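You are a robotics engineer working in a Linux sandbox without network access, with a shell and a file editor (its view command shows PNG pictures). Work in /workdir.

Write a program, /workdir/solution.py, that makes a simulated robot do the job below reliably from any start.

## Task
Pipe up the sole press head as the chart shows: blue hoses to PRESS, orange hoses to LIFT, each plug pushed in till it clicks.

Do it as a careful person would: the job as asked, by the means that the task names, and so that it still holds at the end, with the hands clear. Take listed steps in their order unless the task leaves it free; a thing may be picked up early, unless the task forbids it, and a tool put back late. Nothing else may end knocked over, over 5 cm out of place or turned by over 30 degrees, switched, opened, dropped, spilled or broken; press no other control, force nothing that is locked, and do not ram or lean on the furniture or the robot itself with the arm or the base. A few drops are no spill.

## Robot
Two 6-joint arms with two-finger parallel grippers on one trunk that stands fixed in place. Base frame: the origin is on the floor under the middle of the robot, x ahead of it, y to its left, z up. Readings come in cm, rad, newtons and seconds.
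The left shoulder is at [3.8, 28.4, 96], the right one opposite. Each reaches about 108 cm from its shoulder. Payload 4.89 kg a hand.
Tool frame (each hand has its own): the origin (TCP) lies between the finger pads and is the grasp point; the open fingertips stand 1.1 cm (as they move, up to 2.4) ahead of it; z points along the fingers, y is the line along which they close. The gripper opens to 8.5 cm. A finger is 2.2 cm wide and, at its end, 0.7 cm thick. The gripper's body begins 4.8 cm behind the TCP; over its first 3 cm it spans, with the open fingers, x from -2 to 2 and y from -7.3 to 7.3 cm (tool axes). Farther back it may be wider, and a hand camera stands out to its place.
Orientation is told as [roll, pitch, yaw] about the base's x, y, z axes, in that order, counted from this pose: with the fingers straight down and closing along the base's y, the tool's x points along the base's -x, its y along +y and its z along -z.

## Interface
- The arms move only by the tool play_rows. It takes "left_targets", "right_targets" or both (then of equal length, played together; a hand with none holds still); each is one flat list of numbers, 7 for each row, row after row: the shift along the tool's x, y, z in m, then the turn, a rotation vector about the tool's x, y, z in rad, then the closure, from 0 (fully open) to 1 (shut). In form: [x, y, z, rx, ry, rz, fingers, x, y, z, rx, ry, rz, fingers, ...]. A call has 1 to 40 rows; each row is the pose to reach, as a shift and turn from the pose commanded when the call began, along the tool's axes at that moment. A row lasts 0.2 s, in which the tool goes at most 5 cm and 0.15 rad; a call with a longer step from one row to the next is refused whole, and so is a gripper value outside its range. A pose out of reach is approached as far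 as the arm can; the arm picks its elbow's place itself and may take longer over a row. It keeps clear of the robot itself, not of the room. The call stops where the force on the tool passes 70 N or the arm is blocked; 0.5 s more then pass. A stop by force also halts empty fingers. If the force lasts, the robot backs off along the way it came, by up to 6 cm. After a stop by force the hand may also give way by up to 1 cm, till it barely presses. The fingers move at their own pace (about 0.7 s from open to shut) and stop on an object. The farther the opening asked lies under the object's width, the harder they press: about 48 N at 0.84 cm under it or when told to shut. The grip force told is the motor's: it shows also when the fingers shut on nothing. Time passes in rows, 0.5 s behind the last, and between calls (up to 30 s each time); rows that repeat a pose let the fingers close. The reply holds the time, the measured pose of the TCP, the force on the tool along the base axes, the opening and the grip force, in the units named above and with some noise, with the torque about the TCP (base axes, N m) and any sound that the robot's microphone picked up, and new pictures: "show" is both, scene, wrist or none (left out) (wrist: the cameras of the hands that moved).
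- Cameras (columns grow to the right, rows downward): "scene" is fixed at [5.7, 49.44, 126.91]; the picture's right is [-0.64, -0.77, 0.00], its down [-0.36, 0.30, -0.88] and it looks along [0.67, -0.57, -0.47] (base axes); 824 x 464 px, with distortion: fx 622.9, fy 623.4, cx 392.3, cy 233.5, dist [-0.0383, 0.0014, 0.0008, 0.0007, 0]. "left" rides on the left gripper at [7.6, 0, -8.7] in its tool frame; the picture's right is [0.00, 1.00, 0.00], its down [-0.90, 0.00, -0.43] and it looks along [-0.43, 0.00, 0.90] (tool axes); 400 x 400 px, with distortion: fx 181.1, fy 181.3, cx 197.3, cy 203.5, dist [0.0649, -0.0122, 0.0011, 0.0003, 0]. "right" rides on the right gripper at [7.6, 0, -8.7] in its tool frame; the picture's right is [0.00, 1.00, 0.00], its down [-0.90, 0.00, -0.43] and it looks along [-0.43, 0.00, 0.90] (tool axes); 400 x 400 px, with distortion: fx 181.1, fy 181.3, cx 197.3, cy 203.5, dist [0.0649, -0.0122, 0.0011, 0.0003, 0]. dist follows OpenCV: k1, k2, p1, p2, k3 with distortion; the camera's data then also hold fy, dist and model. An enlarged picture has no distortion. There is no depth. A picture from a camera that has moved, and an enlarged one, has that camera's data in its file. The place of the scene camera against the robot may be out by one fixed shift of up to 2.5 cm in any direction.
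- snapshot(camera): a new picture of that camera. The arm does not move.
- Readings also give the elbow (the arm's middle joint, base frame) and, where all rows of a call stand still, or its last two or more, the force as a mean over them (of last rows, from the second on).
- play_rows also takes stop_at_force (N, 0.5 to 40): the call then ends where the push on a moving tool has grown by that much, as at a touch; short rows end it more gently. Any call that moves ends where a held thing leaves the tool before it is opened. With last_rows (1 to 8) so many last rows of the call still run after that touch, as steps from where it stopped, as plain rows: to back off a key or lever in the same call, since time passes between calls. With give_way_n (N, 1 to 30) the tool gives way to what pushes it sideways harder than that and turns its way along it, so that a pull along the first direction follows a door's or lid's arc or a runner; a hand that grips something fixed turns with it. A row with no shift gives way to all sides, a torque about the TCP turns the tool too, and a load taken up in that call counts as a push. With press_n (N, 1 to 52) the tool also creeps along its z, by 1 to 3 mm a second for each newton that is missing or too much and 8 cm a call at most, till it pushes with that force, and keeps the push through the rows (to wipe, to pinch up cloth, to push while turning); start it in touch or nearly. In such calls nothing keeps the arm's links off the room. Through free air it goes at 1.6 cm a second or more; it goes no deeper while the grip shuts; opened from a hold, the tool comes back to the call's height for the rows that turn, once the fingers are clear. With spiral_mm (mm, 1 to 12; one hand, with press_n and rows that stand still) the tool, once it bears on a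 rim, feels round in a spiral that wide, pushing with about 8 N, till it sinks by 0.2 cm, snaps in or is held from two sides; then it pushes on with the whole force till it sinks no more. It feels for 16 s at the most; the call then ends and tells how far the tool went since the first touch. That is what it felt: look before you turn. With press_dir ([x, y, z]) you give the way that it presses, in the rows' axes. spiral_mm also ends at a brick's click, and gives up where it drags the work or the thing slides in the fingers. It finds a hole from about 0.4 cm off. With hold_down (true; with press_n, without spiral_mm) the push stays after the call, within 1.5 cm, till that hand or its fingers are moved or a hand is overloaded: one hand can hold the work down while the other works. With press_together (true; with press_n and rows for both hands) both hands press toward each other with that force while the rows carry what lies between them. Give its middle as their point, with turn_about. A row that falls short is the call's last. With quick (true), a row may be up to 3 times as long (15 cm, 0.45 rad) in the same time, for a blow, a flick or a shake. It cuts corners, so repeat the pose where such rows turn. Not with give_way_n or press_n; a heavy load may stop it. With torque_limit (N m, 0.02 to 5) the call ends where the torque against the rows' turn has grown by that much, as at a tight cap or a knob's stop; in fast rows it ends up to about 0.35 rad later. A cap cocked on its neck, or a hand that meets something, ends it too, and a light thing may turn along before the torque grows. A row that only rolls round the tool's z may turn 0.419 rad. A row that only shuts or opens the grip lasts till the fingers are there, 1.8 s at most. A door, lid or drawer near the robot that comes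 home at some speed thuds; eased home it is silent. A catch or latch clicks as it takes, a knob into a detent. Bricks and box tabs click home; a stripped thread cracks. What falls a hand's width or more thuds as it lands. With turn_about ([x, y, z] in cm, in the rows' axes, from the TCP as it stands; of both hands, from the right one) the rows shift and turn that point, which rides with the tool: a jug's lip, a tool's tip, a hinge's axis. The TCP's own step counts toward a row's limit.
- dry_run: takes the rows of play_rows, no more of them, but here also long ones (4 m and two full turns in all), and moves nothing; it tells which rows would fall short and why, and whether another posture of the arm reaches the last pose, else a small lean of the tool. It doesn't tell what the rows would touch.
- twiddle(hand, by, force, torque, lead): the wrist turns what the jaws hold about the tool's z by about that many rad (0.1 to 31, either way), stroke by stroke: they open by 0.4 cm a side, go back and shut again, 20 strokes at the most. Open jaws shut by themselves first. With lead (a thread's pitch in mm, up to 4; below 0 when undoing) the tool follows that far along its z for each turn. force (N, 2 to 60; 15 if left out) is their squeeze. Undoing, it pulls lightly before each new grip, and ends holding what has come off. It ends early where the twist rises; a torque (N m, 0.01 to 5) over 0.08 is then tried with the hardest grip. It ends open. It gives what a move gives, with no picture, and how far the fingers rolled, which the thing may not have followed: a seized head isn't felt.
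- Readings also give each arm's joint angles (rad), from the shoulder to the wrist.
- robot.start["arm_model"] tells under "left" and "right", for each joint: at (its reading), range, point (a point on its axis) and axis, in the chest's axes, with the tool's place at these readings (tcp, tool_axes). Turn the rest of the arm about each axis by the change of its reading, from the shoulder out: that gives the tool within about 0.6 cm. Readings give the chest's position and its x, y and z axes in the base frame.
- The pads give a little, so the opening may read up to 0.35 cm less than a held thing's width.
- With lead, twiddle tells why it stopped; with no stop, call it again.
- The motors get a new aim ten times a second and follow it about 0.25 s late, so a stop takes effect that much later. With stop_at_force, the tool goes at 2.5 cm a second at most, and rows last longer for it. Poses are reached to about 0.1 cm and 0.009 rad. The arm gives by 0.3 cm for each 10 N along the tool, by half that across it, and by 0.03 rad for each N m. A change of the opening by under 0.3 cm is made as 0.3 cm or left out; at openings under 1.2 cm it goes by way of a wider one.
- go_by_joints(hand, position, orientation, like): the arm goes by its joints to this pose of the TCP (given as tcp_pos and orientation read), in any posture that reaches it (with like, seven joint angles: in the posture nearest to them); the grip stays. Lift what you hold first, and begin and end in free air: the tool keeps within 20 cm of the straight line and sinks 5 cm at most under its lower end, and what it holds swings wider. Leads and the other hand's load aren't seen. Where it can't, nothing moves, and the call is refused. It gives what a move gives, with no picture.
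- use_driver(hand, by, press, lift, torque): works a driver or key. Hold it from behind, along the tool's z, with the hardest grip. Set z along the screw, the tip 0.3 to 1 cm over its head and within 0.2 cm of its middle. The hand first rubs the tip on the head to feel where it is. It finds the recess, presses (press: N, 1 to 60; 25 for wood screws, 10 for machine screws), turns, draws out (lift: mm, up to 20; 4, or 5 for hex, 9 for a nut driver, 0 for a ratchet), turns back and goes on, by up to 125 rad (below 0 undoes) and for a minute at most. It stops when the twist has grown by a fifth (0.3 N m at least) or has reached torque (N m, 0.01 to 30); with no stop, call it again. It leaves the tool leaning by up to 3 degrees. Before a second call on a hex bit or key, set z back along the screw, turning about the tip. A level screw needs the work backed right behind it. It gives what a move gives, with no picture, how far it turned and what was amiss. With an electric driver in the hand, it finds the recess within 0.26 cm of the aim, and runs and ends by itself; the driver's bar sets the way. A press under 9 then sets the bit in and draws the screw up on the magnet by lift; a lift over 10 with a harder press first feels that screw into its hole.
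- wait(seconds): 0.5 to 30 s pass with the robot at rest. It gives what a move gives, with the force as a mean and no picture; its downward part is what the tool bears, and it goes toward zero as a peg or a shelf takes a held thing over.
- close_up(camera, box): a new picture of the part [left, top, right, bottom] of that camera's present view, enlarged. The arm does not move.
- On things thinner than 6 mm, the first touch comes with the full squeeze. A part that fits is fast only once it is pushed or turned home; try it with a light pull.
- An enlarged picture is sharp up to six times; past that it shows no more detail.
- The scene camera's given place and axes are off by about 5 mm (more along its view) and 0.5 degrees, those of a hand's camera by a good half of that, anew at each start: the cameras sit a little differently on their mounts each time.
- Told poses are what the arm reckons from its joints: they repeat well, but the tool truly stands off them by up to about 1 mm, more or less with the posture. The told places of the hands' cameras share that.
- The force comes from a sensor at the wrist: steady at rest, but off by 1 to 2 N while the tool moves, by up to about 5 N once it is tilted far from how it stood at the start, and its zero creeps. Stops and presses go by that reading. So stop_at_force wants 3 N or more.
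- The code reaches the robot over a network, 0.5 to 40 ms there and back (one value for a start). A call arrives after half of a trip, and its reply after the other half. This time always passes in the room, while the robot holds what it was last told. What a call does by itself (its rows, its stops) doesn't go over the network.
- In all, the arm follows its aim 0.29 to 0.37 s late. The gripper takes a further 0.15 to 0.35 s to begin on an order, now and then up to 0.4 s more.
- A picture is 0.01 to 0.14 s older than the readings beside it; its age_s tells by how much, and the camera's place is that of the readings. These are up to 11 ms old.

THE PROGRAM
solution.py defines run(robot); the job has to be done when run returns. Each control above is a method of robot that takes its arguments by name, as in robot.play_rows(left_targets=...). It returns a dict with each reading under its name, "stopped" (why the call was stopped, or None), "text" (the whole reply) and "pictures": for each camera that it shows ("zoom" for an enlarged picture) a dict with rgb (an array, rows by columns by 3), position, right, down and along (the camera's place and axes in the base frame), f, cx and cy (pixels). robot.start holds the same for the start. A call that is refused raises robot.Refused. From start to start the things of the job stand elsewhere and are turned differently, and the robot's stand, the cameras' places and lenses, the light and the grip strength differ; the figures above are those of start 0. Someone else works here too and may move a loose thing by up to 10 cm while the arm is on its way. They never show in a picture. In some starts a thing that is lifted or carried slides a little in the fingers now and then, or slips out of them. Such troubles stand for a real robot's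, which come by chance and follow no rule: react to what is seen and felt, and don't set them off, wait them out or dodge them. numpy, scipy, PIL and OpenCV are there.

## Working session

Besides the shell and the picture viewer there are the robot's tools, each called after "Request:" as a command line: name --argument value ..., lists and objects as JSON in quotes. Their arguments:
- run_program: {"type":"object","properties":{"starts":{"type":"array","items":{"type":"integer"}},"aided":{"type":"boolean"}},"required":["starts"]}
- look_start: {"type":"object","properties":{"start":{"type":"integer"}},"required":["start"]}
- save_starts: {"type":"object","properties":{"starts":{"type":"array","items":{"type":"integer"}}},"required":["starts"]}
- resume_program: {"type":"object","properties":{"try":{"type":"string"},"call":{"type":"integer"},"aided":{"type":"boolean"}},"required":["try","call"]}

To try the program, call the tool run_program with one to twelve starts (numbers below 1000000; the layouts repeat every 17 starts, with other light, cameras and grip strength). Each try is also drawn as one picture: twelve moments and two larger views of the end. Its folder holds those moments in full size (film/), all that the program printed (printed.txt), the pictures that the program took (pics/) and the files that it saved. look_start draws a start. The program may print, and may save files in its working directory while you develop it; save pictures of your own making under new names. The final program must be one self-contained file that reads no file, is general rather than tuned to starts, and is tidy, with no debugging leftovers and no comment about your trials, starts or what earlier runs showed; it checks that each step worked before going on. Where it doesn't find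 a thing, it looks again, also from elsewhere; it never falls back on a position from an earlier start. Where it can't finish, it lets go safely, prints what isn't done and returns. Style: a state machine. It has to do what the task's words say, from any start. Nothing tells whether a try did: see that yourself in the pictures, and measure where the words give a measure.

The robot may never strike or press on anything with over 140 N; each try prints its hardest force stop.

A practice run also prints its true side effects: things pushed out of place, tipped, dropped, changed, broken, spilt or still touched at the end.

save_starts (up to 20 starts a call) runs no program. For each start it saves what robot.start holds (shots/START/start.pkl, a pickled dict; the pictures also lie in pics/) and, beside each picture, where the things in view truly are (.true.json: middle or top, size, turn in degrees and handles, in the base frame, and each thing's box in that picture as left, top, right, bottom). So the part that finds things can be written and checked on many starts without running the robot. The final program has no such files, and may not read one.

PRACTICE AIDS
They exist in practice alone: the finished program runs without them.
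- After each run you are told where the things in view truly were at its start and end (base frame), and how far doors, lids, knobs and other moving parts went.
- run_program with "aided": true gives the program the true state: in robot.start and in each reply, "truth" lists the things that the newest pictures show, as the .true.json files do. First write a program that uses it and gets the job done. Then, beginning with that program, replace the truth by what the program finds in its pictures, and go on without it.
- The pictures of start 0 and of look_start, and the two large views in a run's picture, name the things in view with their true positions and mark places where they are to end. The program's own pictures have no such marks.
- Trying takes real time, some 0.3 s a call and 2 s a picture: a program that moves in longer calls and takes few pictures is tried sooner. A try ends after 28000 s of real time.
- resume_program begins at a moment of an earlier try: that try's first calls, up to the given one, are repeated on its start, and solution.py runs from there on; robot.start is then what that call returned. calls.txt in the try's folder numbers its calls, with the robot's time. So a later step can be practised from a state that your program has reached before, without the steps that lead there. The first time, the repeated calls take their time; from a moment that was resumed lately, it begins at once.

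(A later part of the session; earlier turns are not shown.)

```bash
cd /workdir && cat src/a_core.py src/dbg.py src/b_hand.py src/c_robot.py
```

```text
"""Pipe up the sole press head: six hoses from the manifold to the cylinders, as the chart shows.

Each hose is lifted off the table and passed between the hands until each hand holds one plug
upright; then the plugs are pushed home one after the other.  Lengths are in cm, in the base frame.
"""
import contextlib
import functools
import itertools
import math

import cv2
import numpy as np
from scipy import ndimage
from scipy.optimize import least_squares
from scipy.spatial.transform import Rotation

UP = np.array([0.0, 0.0, 1.0])
SIDE = {'left': 1.0, 'right': -1.0}
TOOL_ZERO = np.diag([-1.0, 1.0, -1.0])


# ---------------------------------------------------------------- geometry

def unit(v):
    v = np.asarray(v, float)
    return v / np.linalg.norm(v)


def turn(vector):
    return Rotation.from_rotvec(vector).as_matrix()


def turn_vector(matrix):
    return Rotation.from_matrix(matrix).as_rotvec()


def angle(a, b):
    """Degrees between two directions."""
    return math.degrees(math.acos(np.clip(unit(a) @ unit(b), -1, 1)))


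def level(degrees):
    """The level direction that lies so many degrees left of straight ahead."""
    return np.array([math.cos(math.radians(degrees)), math.sin(math.radians(degrees)), 0.0])


def axes(z, x):
    """Axes (as columns) with z as given and x as near to the given x as can be."""
    z = unit(z)
    y = unit(np.cross(z, x))
    return np.column_stack([np.cross(y, z), y, z])


def leaning(heading, tilt):
    """Tool axes with the fingers tilted from straight down toward a heading, camera underneath."""
    s, c = math.sin(math.radians(tilt)), math.cos(math.radians(tilt))
    return axes(s * level(heading) - c * UP, -c * level(heading) - s * UP)


class Pose:
    """A place and its axes."""

    def __init__(self, p, R):
        self.p, self.R = np.array(p, float), np.array(R, float)

    def __matmul__(self, other):
        return Pose(self.world(other.p), self.R @ other.R)

    def inverse(self):
        return Pose(-self.R.T @ self.p, self.R.T)

    def world(self, points):
        return np.asarray(points, float) @ self.R.T + self.p

    def local(self, points):
        return (np.asarray(points, float) - self.p) @ self.R

    def shifted(self, by):
        return Pose(self.p + by, self.R)

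    def back(self, distance):
        """The pose drawn back along its own z."""
        return self.shifted(-distance * self.R[:, 2])

    def at_level(self, z):
        return Pose([*self.p[:2], z], self.R)

    def swung(self, pivot, vector):
        """The pose turned about a point by a rotation vector."""
        return Pose(pivot + turn(vector) @ (self.p - pivot), turn(vector) @ self.R)

    def apart(self, other):
        """How far two poses differ, for a point at a hand's length."""
        return np.linalg.norm(self.p - other.p) + 15 * np.linalg.norm(turn_vector(self.R.T @ other.R))

    def toward(self, goal, part):
        return Pose(self.p + part * (goal.p - self.p), self.R @ turn(part * turn_vector(self.R.T @ goal.R)))


def upright(place, heading):
    """The pose of a plug that points down, for a hand that faces a heading."""
    return Pose(place, axes(-UP, -level(heading)))


def camera_pose(picture):
    R = np.column_stack([picture['right'], picture['down'], picture['along']])
    return Pose(picture['position'], Rotation.from_matrix(R).as_matrix())


class View:
    """An undistorted picture with its camera.

    `fix` corrects the camera's told place; `blockers` are balls (middle, radius) that stand in its view.
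    """

    def __init__(self, picture, fix=None, blockers=()):
        self.blockers = blockers
        self.rgb = np.asarray(picture['rgb'], np.float32)
        self.f = picture['f']
        self.centre = np.array([picture['cx'], picture['cy']])
        self.told = camera_pose(picture)
        self.pose = self.told if fix is None else self.told @ fix

    def project(self, points, pose=None):
        q = (pose or self.pose).local(points)
        return self.centre + self.f * q[..., :2] / np.maximum(q[..., 2:], 0.1)

    def ray(self, pixel):
        return self.pose.R @ unit([*((np.asarray(pixel) - self.centre) / self.f), 1])

    def at_height(self, pixel, z):
        ray = self.ray(pixel)
        return self.pose.p + ray * (z - self.pose.p[2]) / ray[2]

    def scale(self, point):
        """Pixels to the cm at a point."""
        return self.f / self.pose.local(point)[2]

    def shows(self, points, margin=2):
        uv = self.project(points)
        size = np.array(self.rgb.shape[1::-1])
        return np.all((uv > margin) & (uv < size - 1 - margin), -1) & (self.pose.local(points)[..., 2] > 1)

    def sample(self, points, image=None):
        """The picture's values at a two-dimensional array of points."""
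        uv = self.project(points).astype(np.float32)
        return cv2.remap(self.rgb if image is None else image, uv[..., 0], uv[..., 1], cv2.INTER_LINEAR)


def crossing(rays):
    """The point nearest to some (origin, direction) rays, and by how much the worst one misses it."""
    across = [np.eye(3) - np.outer(d, d) for _, d in rays]
    point = np.linalg.lstsq(sum(across), sum(m @ o for m, (o, _) in zip(across, rays)), rcond=None)[0]
    return point, max(np.linalg.norm(m @ (point - o)) for m, (o, _) in zip(across, rays))


import pickle as _pk, time as _time, os as _os
class _Dbg:
    n = 0
    t0 = _time.time()
    def picture(self, body, hand, picture, tag):
        self.n += 1
        _os.makedirs('d', exist_ok=True)
        name = f'd/{self.n:03d}_{tag}_{hand.name[0]}'
        with open(name + '.pkl', 'wb') as f:
            _pk.dump(dict(picture=picture, hand=hand.name, fix=(hand.fix.p, hand.fix.R), pose=(hand.pose.p, hand.pose.R), mount=(hand.mount.p, hand.mount.R), width=hand.width,
                          other=(body.other(hand).pose.p, body.other(hand).pose.R), t=body.reply.get('t'), truth=getattr(body, 'last_truth', None), plug=hand.plug and (hand.plug.p, hand.plug.R), colour=getattr(body, 'colour', None)), f)
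        cv2.imwrite(name + '.jpg', picture['rgb'][..., ::-1])
    def scene(self, body, tag):
        self.n += 1
        _os.makedirs('d', exist_ok=True)
        r = body.robot.snapshot(camera='scene')
        cv2.imwrite(f'd/{self.n:03d}_{tag}_s.jpg', r['pictures']['scene']['rgb'][..., ::-1])
        return r.get('truth')
    def short(self, body, rows):
        self.log('  short:', body.reply['stopped'], [(h.name, h.pose.p, p[-1].p, h.force) for h, p in rows.items()])
    def log(self, *a):
        def f(x):
            if isinstance(x, np.ndarray): return '[' + ' '.join(f'{v:.2f}' for v in x.ravel()) + ']'
            if isinstance(x, (float, np.floating)): return f'{x:.2f}'
            if isinstance(x, (list, tuple)): return '(' + ' '.join(map(f, x)) + ')'
            return str(x)
        with open('log.txt', 'a') as o: o.write(f'{_time.time() - self.t0:4.0f} #{self.n} ' + ' '.join(map(f, a)) + '\n')
DBG = _Dbg()
DBG.limit = 6
DBG.heard = lambda r: r.get('heard') and DBG.log('  heard', r['heard'], 't', r.get('t'))
DBG.extra = lambda r: [l for l in r['text'].split('\n') if not l.startswith(('t:', 'left_', 'right_', 'chest', 'left joints', 'right joints'))] + [k for k in r if not k.startswith(('left', 'right', 'chest')) and k not in ('t', 'text', 'stopped', 'pictures')]

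import io as _io, base64 as _b64, zlib as _zl
class _Counter:
    def __init__(self, robot, n): self._r, self.n, self.start, self.Refused = robot, n, robot.start, robot.Refused
    def __getattr__(self, k):
        f = getattr(self._r, k)
        def call(**kw):
            r = f(**kw); self.n += 1
            return r
        return call
def _save(job, state):
    class P(_pk.Pickler):
        def persistent_id(self, o):
            if o is job.robot: return 'robot'
            if isinstance(o, type) and globals().get(o.__name__) is o and o.__module__ == Pose.__module__: return o.__name__
    _os.makedirs('d', exist_ok=True)
    reply = job.reply; job.reply = {k: v for k, v in reply.items() if k != 'pictures'}
    with open(f'd/state_{job.robot.n:04d}_{state.__name__}.pkl', 'wb') as f: P(f).dump((job, state.__name__, job.robot.n))
    job.reply = reply
    DBG.log('==', state.__name__, 'call', job.robot.n, 't', job.reply.get('t'))
def _begin(robot):
    if not _RESUME:
        job = Job(_Counter(robot, 0))
        return job, job.survey
    c = _Counter(robot, 0)
    class U(_pk.Unpickler):
        def persistent_load(self, k): return c if k == 'robot' else globals()[k]
    job, name, c.n = U(_io.BytesIO(_zl.decompress(_b64.b64decode(_RESUME)))).load()
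    return job, getattr(job, _STATE or name)
DBG.save, DBG.begin = _save, _begin
_RESUME = ''
_STATE = ''
def _truth(body, near, within=4):
    r = body.robot.snapshot(camera=near[0].name)
    t = r.get('truth') or []
    t = t.get('things', []) if isinstance(t, dict) else t
    return [{k: v for k, v in x.items() if k not in ('box', 'name')} for x in t if 'plug' in x['name'] and np.linalg.norm(np.array(x['centre']) - near[1]) < within]
DBG.truth = _truth

def _tool(tool):
    with open(f'd/{DBG.n:03d}_tool.pk', 'wb') as o: _pk.dump((tool.p, tool.R), o)
DBG.tool = _tool
def _gauge(body, hand, plug):
    def f(q):
        return (q.world([0, 0, 0.7])[::2] - [0, 0.7], float(np.degrees(turn_vector(q.R))[1]))
    true = None
    t = getattr(body, 'last_truth', None)
    if t:
        G = hand.pose @ GRIP
        for x in t:
            if 'plug' in x['name'] and np.linalg.norm(np.array(x['centre']) - G.p) < 3:
                true = (G.local(x['centre']) - [0, 0, 0.7], x['tilt'], angle(G.R[:, 2], -UP))
    DBG.log('  gauge', hand.name, hand.width, plug and f(GRIP.inverse() @ plug), 'score', DBG.raw, 'true', true)
    DBG.raw = None
DBG.gauge = _gauge
DBG.raw = None
def _keep(body, reply):
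    t = reply.get('truth')
    body.last_truth = t.get('things', []) if isinstance(t, dict) else t
    if reply.get('heard'): DBG.log('  heard in close_up', reply['heard'])
DBG.keep = _keep

# ---------------------------------------------------------------- arms

class Arm:
    """Closed-form kinematics of one arm with its elbow up, from the robot's own arm model."""

    def __init__(self, model, chest):
        point = np.array(model['point']) + chest
        axis = np.array(model['axis'])
        self.base = point[0]
        self.mirror = -np.sign(point[0][1])
        self.upper = np.linalg.norm(np.cross(point[3] - point[1], axis[1]))
        self.fore = np.linalg.norm(np.cross(point[4] - point[3], axis[1]))
        self.offset = abs((point[5] - point[0]) @ axis[1])
        self.link = abs((point[6] - point[5]) @ axis[5])
        self.hand = abs((np.array(model['tcp']) + chest - point[5]) @ axis[6])
        self.range = np.array(model['range'])

    def solve(self, pose):
        """The joint angles for a pose, and the reach that is left to spare there."""
        z = pose.R[:, 2]
        d = pose.p - self.hand * z - self.base
        bearing = math.atan2(d[1], d[0]) - self.mirror * math.asin(self.offset / max(math.hypot(*d[:2]), self.offset))
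        out = np.array([math.cos(bearing), math.sin(bearing), 0])
        aside = np.array([-out[1], out[0], 0])
        link = unit(np.cross(z, aside))
        wrist = d - self.link * link
        a, b = wrist @ out, wrist[2]
        elbow = math.acos(np.clip((a * a + b * b - self.upper ** 2 - self.fore ** 2) / (2 * self.upper * self.fore), -1, 1))
        lift = math.atan2(a, b) - math.atan2(self.fore * math.sin(elbow), self.upper + self.fore * math.cos(elbow))
        q = [self.mirror * bearing, lift, 0, elbow,
             lift + elbow + math.pi / 2 - math.atan2(link @ out, link[2]),
             math.acos(self.mirror * z @ aside),
             self.mirror * math.atan2(pose.R[:, 1] @ link, -pose.R[:, 0] @ link)]
        return np.array(q), self.upper + self.fore - math.hypot(a, b)

    def reaches(self, pose, spare=1.3):
        """Whether the pose is in easy reach, clear of joint limits and of the straight wrist."""
        q, left = self.solve(pose)
        inside = (q > self.range[:, 0] + 0.1) & (q < self.range[:, 1] - 0.1)
        return left >= spare and inside[[0, 1, 3, 4, 6]].all() and math.sin(q[5]) > 0.35

    def within_reach(self, pose):
        """The pose, drawn toward the shoulder if it lies too far out."""
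        for _ in range(3):
            lack = max(0.0, 1.0 - self.solve(pose)[1])
            pose = pose.shifted(lack * unit(self.base - pose.back(self.hand).p))
        return pose


class Hand:
    """What is known of one hand: where it was sent, its opening, its camera and what it holds.

    `head` is the press head's pose as this arm tells it.  `hold` is None for an empty hand, 'flat' for a hose
    pinched off the bench, 'flipped' where that leaves the fingers on the camera's side, and 'upright' for a plug
    taken as it hung.  `plug` is that plug's pose in the tool frame, while it sits well enough to be plugged in.
    """

    def __init__(self, name, start):
        self.name, self.side = name, SIDE[name]
        self.arm = Arm(start['arm_model'][name], np.array(start['chest position']))
        self.read(start)
        self.aim = self.pose
        self.opening = self.width
        self.lens = {k: v for k, v in start['pictures'][name].items() if k != 'rgb'}
        self.size = start['pictures'][name]['rgb'].shape[1::-1]
        self.mount = self.pose.inverse() @ camera_pose(self.lens)
        self.fix = Pose(np.zeros(3), np.eye(3))
        self.head = None
        self.hold = None
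        self.plug = None

    def read(self, reply):
        R = Rotation.from_euler('xyz', reply[self.name + '_orientation']).as_matrix() @ TOOL_ZERO
        self.pose = Pose(reply[self.name + '_tcp_pos'], R)
        self.width = reply[self.name + '_gripper_width']
        self.force = np.array(reply.get(self.name + '_mean force', reply[self.name + '_wrist_force']))

    def holding(self, place, heading):
        """The tool pose that holds the plug upright with its middle at a place."""
        return upright(place, heading) @ (self.plug or GRIP).inverse()

    def leading(self, heading, tilt):
        """Tool axes, tilted so far, at which the held hose leaves the fingers toward a heading."""
        return leaning(heading, tilt) @ turn([0, 0, math.pi * (self.hold == 'flipped')])

    def eye_at(self, eye, R):
        """The tool pose with these axes that puts the camera at a place."""
        return Pose(np.asarray(eye) - R @ self.mount.p, R)

    def way_to(self, goal, start=None):
        """Poses that lead to a goal without rolling the wrist past its stop."""
        start = start or self.aim
        middle = start.toward(goal, 0.5)
        first, half, last = (self.arm.solve(pose)[0][6] for pose in (start, middle, goal))
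        if abs(last - first) < 2.6:
            return [goal]
        return [Pose(middle.p, middle.R @ turn([0, 0, self.arm.mirror * ((first + last) / 2 - half)])), goal]



class Trouble(Exception):
    """A step did not work out."""


class Blocked(Trouble):
    """A hand did not get to where it was sent."""


class Body:
    """The robot's controls, in terms of poses and views."""

    def __init__(self, robot):
        self.robot = robot
        self.hands = [Hand(name, robot.start) for name in SIDE]
        self.left, self.right = self.hands
        self.reply = robot.start
        self.sounds = []
        self.world = None

    def other(self, hand):
        return self.right if hand is self.left else self.left

    def note(self, reply):
        """Take in a reply; a hose that has slipped in a hand is trouble."""
        self.reply = reply
        self.sounds.append(str(reply.get('heard', '')))
        DBG.heard(reply)
        slipped = False
        for hand in self.hands:
            hand.read(reply)
            if (hand.hold and hand.width < 0.25) or (hand.plug and hand.width < 1.2):
                hand.hold, hand.plug, slipped = hand.hold if hand.width >= 0.25 else None, None, True
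        if slipped:
            for hand in self.hands:
                hand.aim = hand.pose
            raise Trouble('the hose slipped')

    def heard(self, sound, since):
        return any(sound in text for text in self.sounds[since:])

    def play(self, rows, loaded=False, **options):
        """Play {hand: [poses]}; true if the call ran to its end.  A `loaded` hand keeps its aim though pushed off it."""
        targets = {}
        for hand, poses in rows.items():
            flat = []
            for pose in poses:
                step = hand.aim.inverse() @ pose
                flat += [*step.p / 100, *turn_vector(step.R), 1 - hand.opening / 8.5]
            targets[hand.name + '_targets'] = [float(v) for v in flat]
        self.note(self.robot.play_rows(**targets, **options))
        stopped = self.reply['stopped']
        short = {hand: np.linalg.norm(hand.pose.p - poses[-1].p) for hand, poses in rows.items()}
        for hand, poses in rows.items():
            hand.aim = poses[-1] if not stopped and (loaded or short[hand] < 0.15) else hand.pose
        return not stopped and (loaded or max(short.values()) < 1.5)

    def rows(self, ways, step):
        """{hand: [poses]} that take hands together along {hand: pose or list of poses}, in straight legs."""
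        ways = {hand: [hand.aim] + (way if isinstance(way, list) else [way]) for hand, way in ways.items()}
        rows = {hand: [] for hand in ways}
        for leg in range(1, max(map(len, ways.values()))):
            ends = {hand: (way[min(leg, len(way)) - 1], way[min(leg, len(way) - 1)]) for hand, way in ways.items()}
            count = max(max(math.ceil(np.linalg.norm(b.p - a.p) / step),
                            math.ceil(np.linalg.norm(turn_vector(a.R.T @ b.R)) / 0.13), 1) for a, b in ends.values())
            for hand, (a, b) in ends.items():
                rows[hand] += [hand.arm.within_reach(a.toward(b, (i + 1) / count)) for i in range(count)]
        return rows

    def among_hoses(self, hand, pose):
        return self.world is not None and self.world.may_snag(pose, hand.opening)

    def move(self, ways, step=3.0, wary=False, force=10):
        """Move hands together along their ways.

        Among the hoses that are in, or all along if `wary`, they go slowly.  If they meet a force there, they go
        back the way they came.  That is trouble, as is any other stop.
        """
        rows = self.rows(ways, step)
        slow = [wary or any(map(self.among_hoses, rows, poses)) for poses in zip(*rows.values())]
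        for (feeling, _), part in itertools.groupby(range(len(slow)), lambda i: (slow[i], i // 36)):
            part = list(part)
            played = {hand: [hand.aim] + [poses[i] for i in part] for hand, poses in rows.items()}
            options = {'stop_at_force': force} if feeling else {}
            if self.play({hand: poses[1:] for hand, poses in played.items()}, **options):
                continue
            DBG.short(self, played)
            if feeling and self.reply['stopped']:
                last = np.argmin([sum(hand.pose.apart(pose) for hand, pose in zip(played, poses))
                                  for poses in zip(*played.values())])
                back = self.rows({hand: poses[max(last - 1, 0)::-1] for hand, poses in played.items()}, step + 1)
                self.play({hand: poses[:40] for hand, poses in back.items()}, stop_at_force=35)
                raise Blocked('a hand was caught on its way')
            self.wait(1.0)
            raise Blocked('an arm was stopped on its way')

    def go(self, goals, **options):
        """Move hands to {hand: pose}, however far their wrists have to roll."""
        self.move({hand: hand.way_to(goal) for hand, goal in goals.items()}, **options)

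    def touch(self, hand, goal, step, force):
        """Move a hand toward a goal till it meets a force."""
        self.play(self.rows({hand: goal}, step), stop_at_force=force)

    def fingers(self, hand, opening):
        if opening > 0:
            hand.hold, hand.plug = None, None
        hand.opening = opening
        self.play({hand: [hand.aim]}, loaded=True)

    def wait(self, seconds):
        self.note(self.robot.wait(seconds=seconds))

    def look(self, hand, points, margin=1.0, tag='v'):
        """An enlarged view from a hand's camera that takes in these points and a margin around them."""
        lens = hand.lens
        q = (hand.pose @ hand.mount @ hand.fix).local(np.atleast_2d(points))
        depth = np.maximum(q[:, 2:], 3)
        xy = np.clip(np.vstack([(q[:, :2] - margin) / depth, (q[:, :2] + margin) / depth]), -1.3, 1.3)
        r2 = np.sum(xy ** 2, 1, keepdims=True)
        k1, k2 = lens.get('dist', (0, 0))[:2]
        uv = xy * (1 + k1 * r2 + k2 * r2 ** 2) * lens['f'] + [lens['cx'], lens['cy']]
        size = np.array(hand.size)
        side = np.clip(np.ptp(uv, axis=0).max(), size.min() / 6, size.min() - 2)
        corner = np.clip((uv.min(0) + uv.max(0) - side) / 2, 0, size - side)
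        box = [int(v) for v in (*corner, *(corner + side))]
        reply = self.robot.close_up(camera=hand.name, box=box)
        picture = reply['pictures']['zoom']
        DBG.keep(self, reply)
        DBG.picture(self, hand, picture, tag)
        fingers = [(hand.pose.world(ball[:3]), ball[3]) for ball in hand_balls(hand.width) if ball[2] > -8]
        return View(picture, hand.fix, fingers)
```

```bash
cd /workdir && cat src/d_rig.py src/e_see.py src/f_plug.py
```

```text
# ---------------------------------------------------------------- seeing the press head

# Mouths of the sockets in the head's own frame: its origin is the middle of the row of manifold
# mouths, x runs toward the cylinders and y toward port 1.
SOCKETS = {port: (0.0, 15.4 - 4.4 * port, 0.0) for port in range(1, 7)}
SOCKETS.update({(letter, use): (x, y, 1.6) for letter, y in zip('ABC', (12.0, 0.0, -12.0))
                for use, x in (('PRESS', 9.0), ('LIFT', 17.5))})
MOUTHS = np.array(list(SOCKETS.values()))
MOUTH_OVER_BENCH = 6.1
COLOUR_OF = {'PRESS': 'blue', 'LIFT': 'orange'}
USE_OF = {colour: use for use, colour in COLOUR_OF.items()}


def flat_grid(middle, half, pitch):
    """Level grid of points around a middle; rows run along x and columns along y."""
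    half = np.broadcast_to(half, 2)
    xs, ys = (np.arange(-round(h / pitch), round(h / pitch) + 1) * pitch for h in half)
    return np.stack([*np.meshgrid(xs, ys, indexing='ij'), np.zeros((len(xs), len(ys)))], -1) + middle


def roundness(image, radius, rings):
    """For each pixel, the share of the variation in a disc around it that depends on the radius alone."""
    n = int(radius)
    r = np.hypot(*np.mgrid[-n:n + 1, -n:n + 1])
    kernels = [np.clip(1 - abs(r * rings / radius - i), 0, 1) * np.clip(radius - r, 0, 1) for i in range(rings + 1)]
    disc = sum(kernels)
    image = image - image.mean((0, 1))

    def mean(values, kernel):
        return cv2.filter2D(values, -1, (kernel / kernel.sum()).astype(np.float32))

    level_of_disc = mean(image, disc) ** 2
    between = sum(mean(image, k) ** 2 * (k.sum() / disc.sum()) for k in kernels) - level_of_disc
    total = mean(image ** 2, disc) - level_of_disc
    return between.sum(-1) / (total.sum(-1) + 60)


def find_mouth(view, guess, within=0.6):
    """The pixel at the centre of the socket mouth near a guessed place, or None."""
    pitch, radius = 0.03, 0.75
    grid = flat_grid(guess, within + radius + 2 * pitch, pitch)
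    if not view.shows(flat_grid(guess, 1.0, 1.0)).all():
        return None
    edge = round(radius / pitch) + 1
    score = roundness(view.sample(grid), radius / pitch, 12)[edge:-edge, edge:-edge]
    i, j = np.unravel_index(score.argmax(), score.shape)
    if score[i, j] < 0.5 or not (0 < i < len(score) - 1 and 0 < j < len(score) - 1):
        return None
    offset = [(a - c) / (2 * (a - 2 * b + c)) for a, b, c in (score[i - 1:i + 2, j], score[i, j - 1:j + 2])]
    return view.project(grid[i + edge, j + edge] + pitch * np.array([*offset, 0]))


def is_bare(view, mouth):
    """Whether a view shows the open mouth of a socket."""
    return find_mouth(view, mouth, 0.25) is not None


def find_head(view, heights):
    """The pose of the press head, from the pattern of round mouths in a view from above, or None."""
    pitch = 0.1
    plane = np.mean(heights)
    grid = flat_grid(view.at_height((np.array(view.rgb.shape[1::-1]) - 1) / 2, plane), 32, pitch)
    score = roundness(view.sample(grid), 0.75 / pitch, 5) * view.shows(grid)
    peaks = np.argwhere((score == ndimage.maximum_filter(score, 15)) & (score > 0.3))
    peaks = sorted(map(tuple, peaks), key=lambda ij: -score[ij])[:40]
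    if len(peaks) < 8:
        return None
    pixels = view.project(np.array([grid[ij] for ij in peaks]))
    best, best_count = None, 7.0
    for z in heights:
        spots = np.array([view.at_height(pixel, z + MOUTHS[-1, 2]) for pixel in pixels])
        for a, b in itertools.permutations(spots, 2):
            if abs(np.linalg.norm(a - b) - 12) > 0.4 or angle(a - b, [0, 1, 0]) > 45:
                continue
            R = axes(UP, np.cross(a - b, UP))
            for mouth in itertools.product('AB', COLOUR_OF):
                head = Pose(a - R @ SOCKETS[mouth], R)
                miss = np.linalg.norm(view.project(head.world(MOUTHS))[:, None] - pixels, axis=2).min(1)
                count = np.clip(1 - (miss / view.scale(a) / 0.9) ** 2, 0, 1).sum()
                if count > best_count:
                    best, best_count = head, count
    return best


def adjust(head, sightings):
    """Fit the head's pose and one camera's mount to its sightings (view, points of the head, pixels)."""
    def unpack(x):
        return Pose(head.p + x[:3], turn(x[3] * UP) @ head.R), Pose(x[4:7], turn(x[7:]))

    def misses(x):
        pose, fix = unpack(x)
        seen = [(view.project(pose.world(points), view.told @ fix) - pixels).ravel() / view.f / 0.0015
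                for view, points, pixels in sightings]
        return np.concatenate(seen + [x[4:7] / 0.25, x[7:] / 0.005])

    fit = least_squares(misses, np.zeros(10), loss='soft_l1', x_scale='jac')
    return (*unpack(fit.x), 0.0015 * np.median(abs(fit.fun[:-6])))


# ---------------------------------------------------------------- seeing colours and the chart

def tint(rgb, colour):
    """How much of a hose colour each pixel has, in grey levels."""
    r, g, b = np.moveaxis(rgb, -1, 0)
    return np.minimum(r - g, 1.5 * (g - b)) if colour == 'orange' else b - np.maximum(r, g)


def purity(rgb, colour):
    """The tint as a share of the brightness: about 0.4 on a hose and under 0.15 on the bench."""
    return tint(rgb, colour) / (rgb.max(-1) + 15)


def colour_mask(rgb, colour, least=0.22):
    return (purity(cv2.GaussianBlur(rgb, (0, 0), 0.7), colour) > least).astype(np.uint8)


def disc(diameter):
    size = max(3, int(diameter) | 1)
    return cv2.getStructuringElement(cv2.MORPH_ELLIPSE, (size, size))


def blobs(mask, least=4):
    """The pixels (column, row) of each connected part of a mask."""
    count, labels, stats, _ = cv2.connectedComponentsWithStats(mask)
    found = []
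    for i in range(1, count):
        x, y, w, h, area = stats[i]
        if area >= least:
            found.append(np.argwhere(labels[y:y + h, x:x + w] == i)[:, ::-1] + np.array([x, y], float))
    return found


def long_axis(points):
    """The direction in which points spread most, and their spreads from least to most."""
    values, vectors = np.linalg.eigh(np.cov(points.T))
    return vectors[:, -1], np.sqrt(np.maximum(values, 1e-9))


def find_tiles(view):
    """Pixels and colours of the chart's column of six numbered tiles, top one first, or None."""
    spots = []
    for colour in COLOUR_OF.values():
        mask = cv2.morphologyEx(colour_mask(view.rgb, colour), cv2.MORPH_CLOSE, disc(3))
        for blob in blobs(mask, 40):
            hull = cv2.convexHull(blob.astype(np.float32))
            moments = cv2.moments(hull)
            spread = long_axis(blob)[1]
            if moments['m00'] > 50 and spread[1] < 2 * spread[0]:
                spots.append((np.array([moments['m10'], moments['m01']]) / moments['m00'], moments['m00'], colour))
    best, best_size = None, 0
    for first, second in itertools.permutations(spots, 2):
        column, step = [first, second], second[0] - first[0]
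        if not 1.0 < np.linalg.norm(step) / math.sqrt(first[1]) < 1.8:
            continue
        while len(column) < 6:
            near = min(spots, key=lambda spot: np.linalg.norm(spot[0] - column[-1][0] - step))
            if np.linalg.norm(near[0] - column[-1][0] - step) > 0.2 * np.linalg.norm(step):
                break
            step = near[0] - column[-1][0]
            column.append(near)
        sizes = [spot[1] for spot in column]
        falls = view.ray(first[0])[2] - view.ray(column[-1][0])[2] > 0.1
        if len(column) == 6 and falls and max(sizes) < 2.2 * min(sizes) and sum(sizes) > best_size:
            best, best_size = column, sum(sizes)
    return best and [(pixel, colour) for pixel, _, colour in best]


def locate_chart(sightings):
    """From two (view, tiles): the chart's pose (at the top tile; x right, y down) and the tiles' pitch."""
    found = [crossing([(view.pose.p, view.ray(tiles[i][0])) for view, tiles in sightings]) for i in range(6)]
    if max(miss for _, miss in found) > 0.6:
        return None
    step, top = np.polyfit(range(6), [point for point, _ in found], 1)
    right = unit(np.cross(UP, step))
    return Pose(top, np.column_stack([right, unit(step), np.cross(right, unit(step))])), np.linalg.norm(step)


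def read_letter(view, chart, pitch, row):
    """The letter beside a tile, told by its holes: none in a C, one in an A and two in a B."""
    across, down = np.meshgrid(np.arange(0.35, 1.5, 0.01), np.arange(-0.45, 0.45, 0.01) + row)
    grey = view.sample(chart.world(np.stack([across, down, 0 * down], -1) * pitch)).max(-1)
    grey = cv2.GaussianBlur(grey, (0, 0), 1.0)
    ink = (grey < (np.percentile(grey, 3) + np.percentile(grey, 70)) / 2).astype(np.uint8)
    letters = [blob for blob in blobs(ink, 150) if blob[:, 0].min() > 0 and 25 < np.ptp(blob[:, 1]) < 65]
    if not letters:
        return None
    blob = min(letters, key=lambda b: b[:, 0].min()).astype(int)
    letter = np.zeros_like(ink)
    letter[blob[:, 1], blob[:, 0]] = 1
    holes = blobs((ndimage.binary_fill_holes(letter) & (letter == 0)).astype(np.uint8), 8)
    return {0: 'C', 1: 'A', 2: 'B'}.get(len(holes))


# ---------------------------------------------------------------- seeing plugs

# A plug's pose is the middle of its hexagonal body, with z toward the tip of its stem.
HALF_BODY, STEM = 1.3, 1.4
TIP = np.array([0, 0, HALF_BODY + STEM])
HOSE_LENGTH = 33.0

# A well-taken plug is slanted from the fingers toward the camera's side; GRIP is its pose in the tool frame.
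SLANT = 42.0
FINGER_CORNER = np.array([1.1, 0, 2.35])
GRIP = Pose(FINGER_CORNER, turn([0, math.radians(SLANT), 0])) @ Pose([-0.2, 0, -0.9], np.eye(3))


def plug_profile(away, radius, pitch):
    """Weights over the picture of a plug whose axis runs down the rows and leads away from the eye by a sine.

    They are for its colour, for its edges across the rows and for those across the columns.
    """
    half = np.round(np.array([1.0, 2.9]) / pitch).astype(int)
    around = np.linspace(0, 2 * math.pi, 40)

    def solid(*sections):
        points = np.vstack([np.column_stack([r * np.cos(around), z * math.sqrt(1 - away ** 2) + r * flat * np.sin(around)])
                            for z, r, flat in sections])
        mask = np.zeros(4 * (2 * half[::-1] + 1), np.uint8)
        cv2.fillConvexPoly(mask, cv2.convexHull(np.int32(4 * (points / pitch + half + 0.5))), 1)
        return cv2.resize(np.float32(mask), None, fx=0.25, fy=0.25, interpolation=cv2.INTER_AREA)

    stem = solid((HALF_BODY, 0.27, away), (TIP[2] - 0.27, 0.27, 1))
    body = solid((-HALF_BODY, radius, away), (HALF_BODY, radius, away))
    ferrule = solid((-HALF_BODY - 0.8, 0.42, away), (-HALF_BODY, 0.5, away))
    coloured = body * (1 - (ferrule if away > 0 else stem))
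    whole = np.max([stem, body, ferrule], 0)
    return [coloured * pitch ** 2] + [np.maximum(*(abs(np.gradient(mask, axis=axis)) for mask in (whole, coloured))) * pitch
                                      for axis in (0, 1)]


def plug_clues(rgb, colour):
    """How far each pixel has a plug's colour, is the crest of an edge across the rows, and of one across the columns."""
    smooth = cv2.GaussianBlur(rgb, (0, 0), 1.0)
    slopes = [np.linalg.norm(np.gradient(smooth, axis=axis), axis=-1) for axis in (0, 1)]
    highest = cv2.dilate(np.hypot(*slopes), disc(7))
    return [np.clip(purity(rgb, colour) / 0.1 - 2, -1, 1)] + [(slope / (highest + 1.5)) ** 2 - 0.2 for slope in slopes]


def match_plug(views, colour, guess, reach, swing, hidden=None):
    """Shift a plug across the line of sight by up to `reach`, and turn it by up to `swing` degrees, till it fits.

    The views see it from the same place; only what most of them show counts.  Gives its pose and a score, which is
    about the length of outline that fits.
    """
    pitch = max(0.03, 0.6 / views[0].scale(guess.p))
    sight = unit(guess.p - views[0].pose.p)
    facing = axes(sight, np.cross(guess.R[:, 2], sight))
    profiles = [plug_profile(sight @ guess.R[:, 2], radius, pitch) for radius in (0.71, 0.78)]
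    steps = round(reach / pitch)
    rows, columns = (np.arange(-steps - size // 2, steps + size // 2 + 1) for size in profiles[0][0].shape)
    flat = pitch * np.stack([*np.meshgrid(columns, rows), np.zeros((len(rows), len(columns)))], -1)

    def fit(degrees):
        turned = turn(math.radians(degrees) * sight)
        plane = Pose(guess.p, turned @ facing)
        points = plane.world(flat)
        seen = views[0].shows(points) & ~(hidden(points) if hidden else np.False_)
        clues = np.median([plug_clues(view.sample(points), colour) for view in views], 0)
        score = np.max([sum(cv2.matchTemplate(np.float32(clue * seen), np.float32(weights), cv2.TM_CCORR)
                            for clue, weights in zip(clues, profile)) for profile in profiles], 0)
        row, column = np.unravel_index(score.argmax(), score.shape)
        return score.max(), degrees, Pose(plane.world(pitch * np.array([column - steps, row - steps, 0])), turned @ guess.R)

    best = max(map(fit, np.arange(-swing, swing + 1, 4)), key=lambda found: found[0])
    score, _, plug = max(map(fit, best[1] + np.arange(-3, 3.1, 0.75)), key=lambda found: found[0])
    return plug, score


def fit_plug(views, colour, guess, swing):
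    """A plug's pose by several views, the worst view's score, and how far the views disagree on its place."""
    plugs, scores = zip(*(match_plug([view], colour, guess, 0.7, swing) for view in views))
    rays = [(view.pose.p, unit(plug.p - view.pose.p)) for view, plug in zip(views, plugs)]
    middle, miss = crossing(rays)
    across = np.array([np.cross(way, plug.R[:, 2]) for (_, way), plug in zip(rays, plugs)])
    axis = np.linalg.solve(across.T @ across + 0.005 * np.eye(3), guess.R[:, 2])
    return Pose(middle, axes(axis, guess.R[:, 0])), min(scores), miss


def plug_blobs(view, colour, near):
    """The middles of the patches of a hose colour that are as thick and as large as a plug near a place."""
    scale = view.scale(near)
    mask = cv2.morphologyEx(colour_mask(view.rgb, colour), cv2.MORPH_OPEN, disc(0.85 * scale))
    return [blob.mean(0) for blob in blobs(mask, scale ** 2) if len(blob) < 12 * scale ** 2]


def find_hanging_plug(views, colour, near, possible):
    """The lowest plug that two views show hanging at rest, in a place that is `possible`, or None."""
    found = []
    for pair in itertools.product(*(plug_blobs(view, colour, near) for view in views)):
        middle, miss = crossing([(view.pose.p, view.ray(pixel)) for view, pixel in zip(views, pair)])
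        if miss > 0.4 or not possible(middle):
            continue
        plug = Pose(middle, TOOL_ZERO)
        for swing in (64, 12, 4):
            plug, score, miss = fit_plug(views, colour, plug, swing)
        DBG.log('  candidate', plug.p - near, plug.R[:, 2], score, miss)
        if score > 2.0 and miss < 0.04 * score and angle(plug.R[:, 2], -UP) < (70 if score > 4.5 else 50):
            found.append((plug, score))
    plain = [plug for plug, score in found if score > 0.6 * max(score for _, score in found)]
    return min(plain, key=lambda plug: plug.p[2], default=None)


def gauge_plug(views, colour, opening):
    """Where a held plug sits, by what shows of it past the finger, or None.

    The views are from the side; they and the result are in the tool frame of the hand that holds the plug.
    """
    eye = views[0].pose.p
    low, high = np.sort(np.sign(eye[1]) * (opening / 2 + np.array([-0.05, 0.8])))
    finger = ((-FINGER_CORNER[0] - 0.12, low, -8), (FINGER_CORNER[0] + 0.12, high, FINGER_CORNER[2] + 0.12))
    plug, score = match_plug(views, colour, GRIP, 1.6, 28, lambda points: behind_box(eye, 2 * points - eye, finger))
    DBG.raw = score
    if score < 0.6:
        return None
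    rays = plug.world([[0, 0, HALF_BODY], TIP]) - eye
    shoulder, tip = eye - rays * eye[1] / rays[:, 1:2]
    return Pose(shoulder - HALF_BODY * unit(tip - shoulder), axes(tip - shoulder, GRIP.R[:, 0]))


# ---------------------------------------------------------------- seeing hoses on the bench

class Spot:
    """A place on a lying hose where it could be taken.

    `way` runs along the hose toward its longer part, which is `length` long from here.  `doubt` is 0 where the
    whole hose is in sight, and grows as less of it is.
    """

    def __init__(self, colour, place, way_in_picture, thick, length, doubt):
        self.colour, self.place, self.way = colour, place, np.array([*way_in_picture[::-1], 0])
        self.thick, self.length, self.doubt = thick, length, doubt


def walk_along(blob, starts):
    """For each pixel of a blob, the steps that lead to it inside the blob from the nearest of the starts."""
    index = tuple((blob - blob.min(0)).astype(int).T[::-1])
    ahead, front = np.zeros((2, *np.ptp(blob, axis=0).astype(int)[::-1] + 1), np.uint8)
    ahead[index], front[index] = 1, starts
    steps = np.zeros(ahead.shape)
    for shape in itertools.cycle((disc(3), np.ones((3, 3), np.uint8))):
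        if not front.any():
            return steps[index]
        ahead -= front
        steps += ahead
        front = cv2.dilate(front, shape) & ahead


class Bench:
    """A view laid flat on the bench top, with the hoses that lie there."""

    PITCH = 0.1

    def __init__(self, view, middle, half, hidden):
        self.grid = flat_grid(middle + 0.45 * UP, half, self.PITCH)
        self.top = middle[2]
        self.rgb = view.sample(self.grid)
        self.seen = view.shows(self.grid) & ~hidden(view, self.grid)
        self.masks, self.thick = {}, {}
        for colour in COLOUR_OF.values():
            self.masks[colour], self.thick[colour] = self.masks_of(colour)
        self.taken = sum(self.masks.values()) > 0

    def masks_of(self, colour):
        """Where a colour lies, and where there is as much of it as on a plug."""
        cm = 1 / self.PITCH
        pure = purity(cv2.GaussianBlur(self.rgb, (0, 0), 0.7), colour)
        base = np.median(pure[self.seen])
        mask = ((pure > np.maximum((base + cv2.dilate(pure, disc(cm))) / 2, 0.2)) & self.seen).astype(np.uint8)
        if not mask.any():
            return mask, mask
        full = np.percentile(pure[mask > 0], 97)
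        amount = cv2.GaussianBlur(np.maximum(pure - base, 0) * self.seen, (0, 0), 0.6 * cm) / (full - base)
        core = cv2.dilate((amount > 0.56).astype(np.uint8), disc(1.9 * cm))
        return mask, cv2.morphologyEx(mask & core, cv2.MORPH_OPEN, disc(1.1 * cm))

    def place(self, pixel):
        return self.grid[0, 0] + self.PITCH * np.array([pixel[1], pixel[0], 0])

    def spots(self, colour):
        """Places to take the hoses of a colour."""
        cm = 1 / self.PITCH
        mask = self.masks[colour]
        plugs = [blob for blob in blobs(self.thick[colour], 2.6 * cm * cm) if len(blob) < 14 * cm * cm]
        bodies = np.zeros_like(mask)
        for blob in plugs:
            bodies[tuple(blob.astype(int).T[::-1])] = 1
        gaps = cv2.distanceTransform(1 - bodies, cv2.DIST_L2, 3) / cm
        found = []
        for tube in blobs(mask & (gaps > 0.35), 0.6 * cm * cm):
            index = tuple(tube.astype(int).T[::-1])
            ends = []
            for blob in plugs:
                off = tube - blob.mean(0)
                distance = np.linalg.norm(off, axis=1)
                stub = unit(off[distance < distance.min() + 0.8 * cm].mean(0))
                if distance.min() < 2.9 * cm and len(blob) < 8 * cm * cm and abs(stub @ long_axis(blob)[0]) > 0.88:
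                    ends.append((blob.mean(0), stub))
            plugged = gaps[index].min() < 1.6
            along = walk_along(tube, gaps[index] < max(gaps[index].min() + 0.3, 1.2 * plugged)) / cm
            doubt = 0 if len(ends) == 2 and along.max() > 0.3 * HOSE_LENGTH else 1 if plugged else 3
            found += [Spot(colour, self.place(middle) + 0.25 * UP, way, True, HOSE_LENGTH, doubt) for middle, way in ends]
            found += self.spots_along(colour, tube, along, doubt)
        return found

    def spots_along(self, colour, tube, along, doubt):
        """Places to take a stretch of tube, given how far along it each pixel is from a plug."""
        cm = 1 / self.PITCH
        index = tuple((tube - tube.min(0)).astype(int).T[::-1])
        mask = np.zeros(np.ptp(tube, axis=0).astype(int)[::-1] + 1, np.uint8)
        found = []
        for s in np.arange(2.5, min(along.max() - 1, HOSE_LENGTH / 2), 1.5):
            mask[index] = abs(along - s) < 0.4
            for piece in blobs(mask, 0.25 * cm * cm):
                middle = piece.mean(0) + tube.min(0)
                near = np.linalg.norm(tube - middle, axis=1) < 1.3 * cm
                way, spread = long_axis(tube[near])
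                if spread[0] < 0.36 * cm:
                    way = way * np.sign((tube[near] - middle) @ way @ (along[near] - s))
                    found.append(Spot(colour, self.place(middle) - 0.15 * UP, way, False, HOSE_LENGTH - 2 - s, doubt))
        return found

    def has(self, spot):
        """Whether a spot's colour is still at its place, or that place is hidden."""
        i, j = np.round((spot.place - self.grid[0, 0])[:2] / self.PITCH).astype(int)
        return bool((self.masks[spot.colour] | ~self.seen)[i - 2:i + 3, j - 2:j + 3].any())

    def room(self, spot):
        """How far to both sides of a spot the bench is bare for the fingers, from its middle."""
        aside = np.cross(UP, spot.way)
        own = 1.2 if spot.thick else 0.75
        for distance in np.arange(own, 3.5, 0.1):
            points = spot.place + np.array([s * distance * aside + t * spot.way
                                            for s in (-1, 1) for t in np.arange(-1.3, 1.31, 0.1)])
            i, j = np.round((points - self.grid[0, 0])[:, :2] / self.PITCH).astype(int).T
            inside = (i >= 0) & (j >= 0) & (i < self.taken.shape[0]) & (j < self.taken.shape[1])
            if not inside.all() or self.taken[i, j].any():
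                return distance
        return 3.5
```

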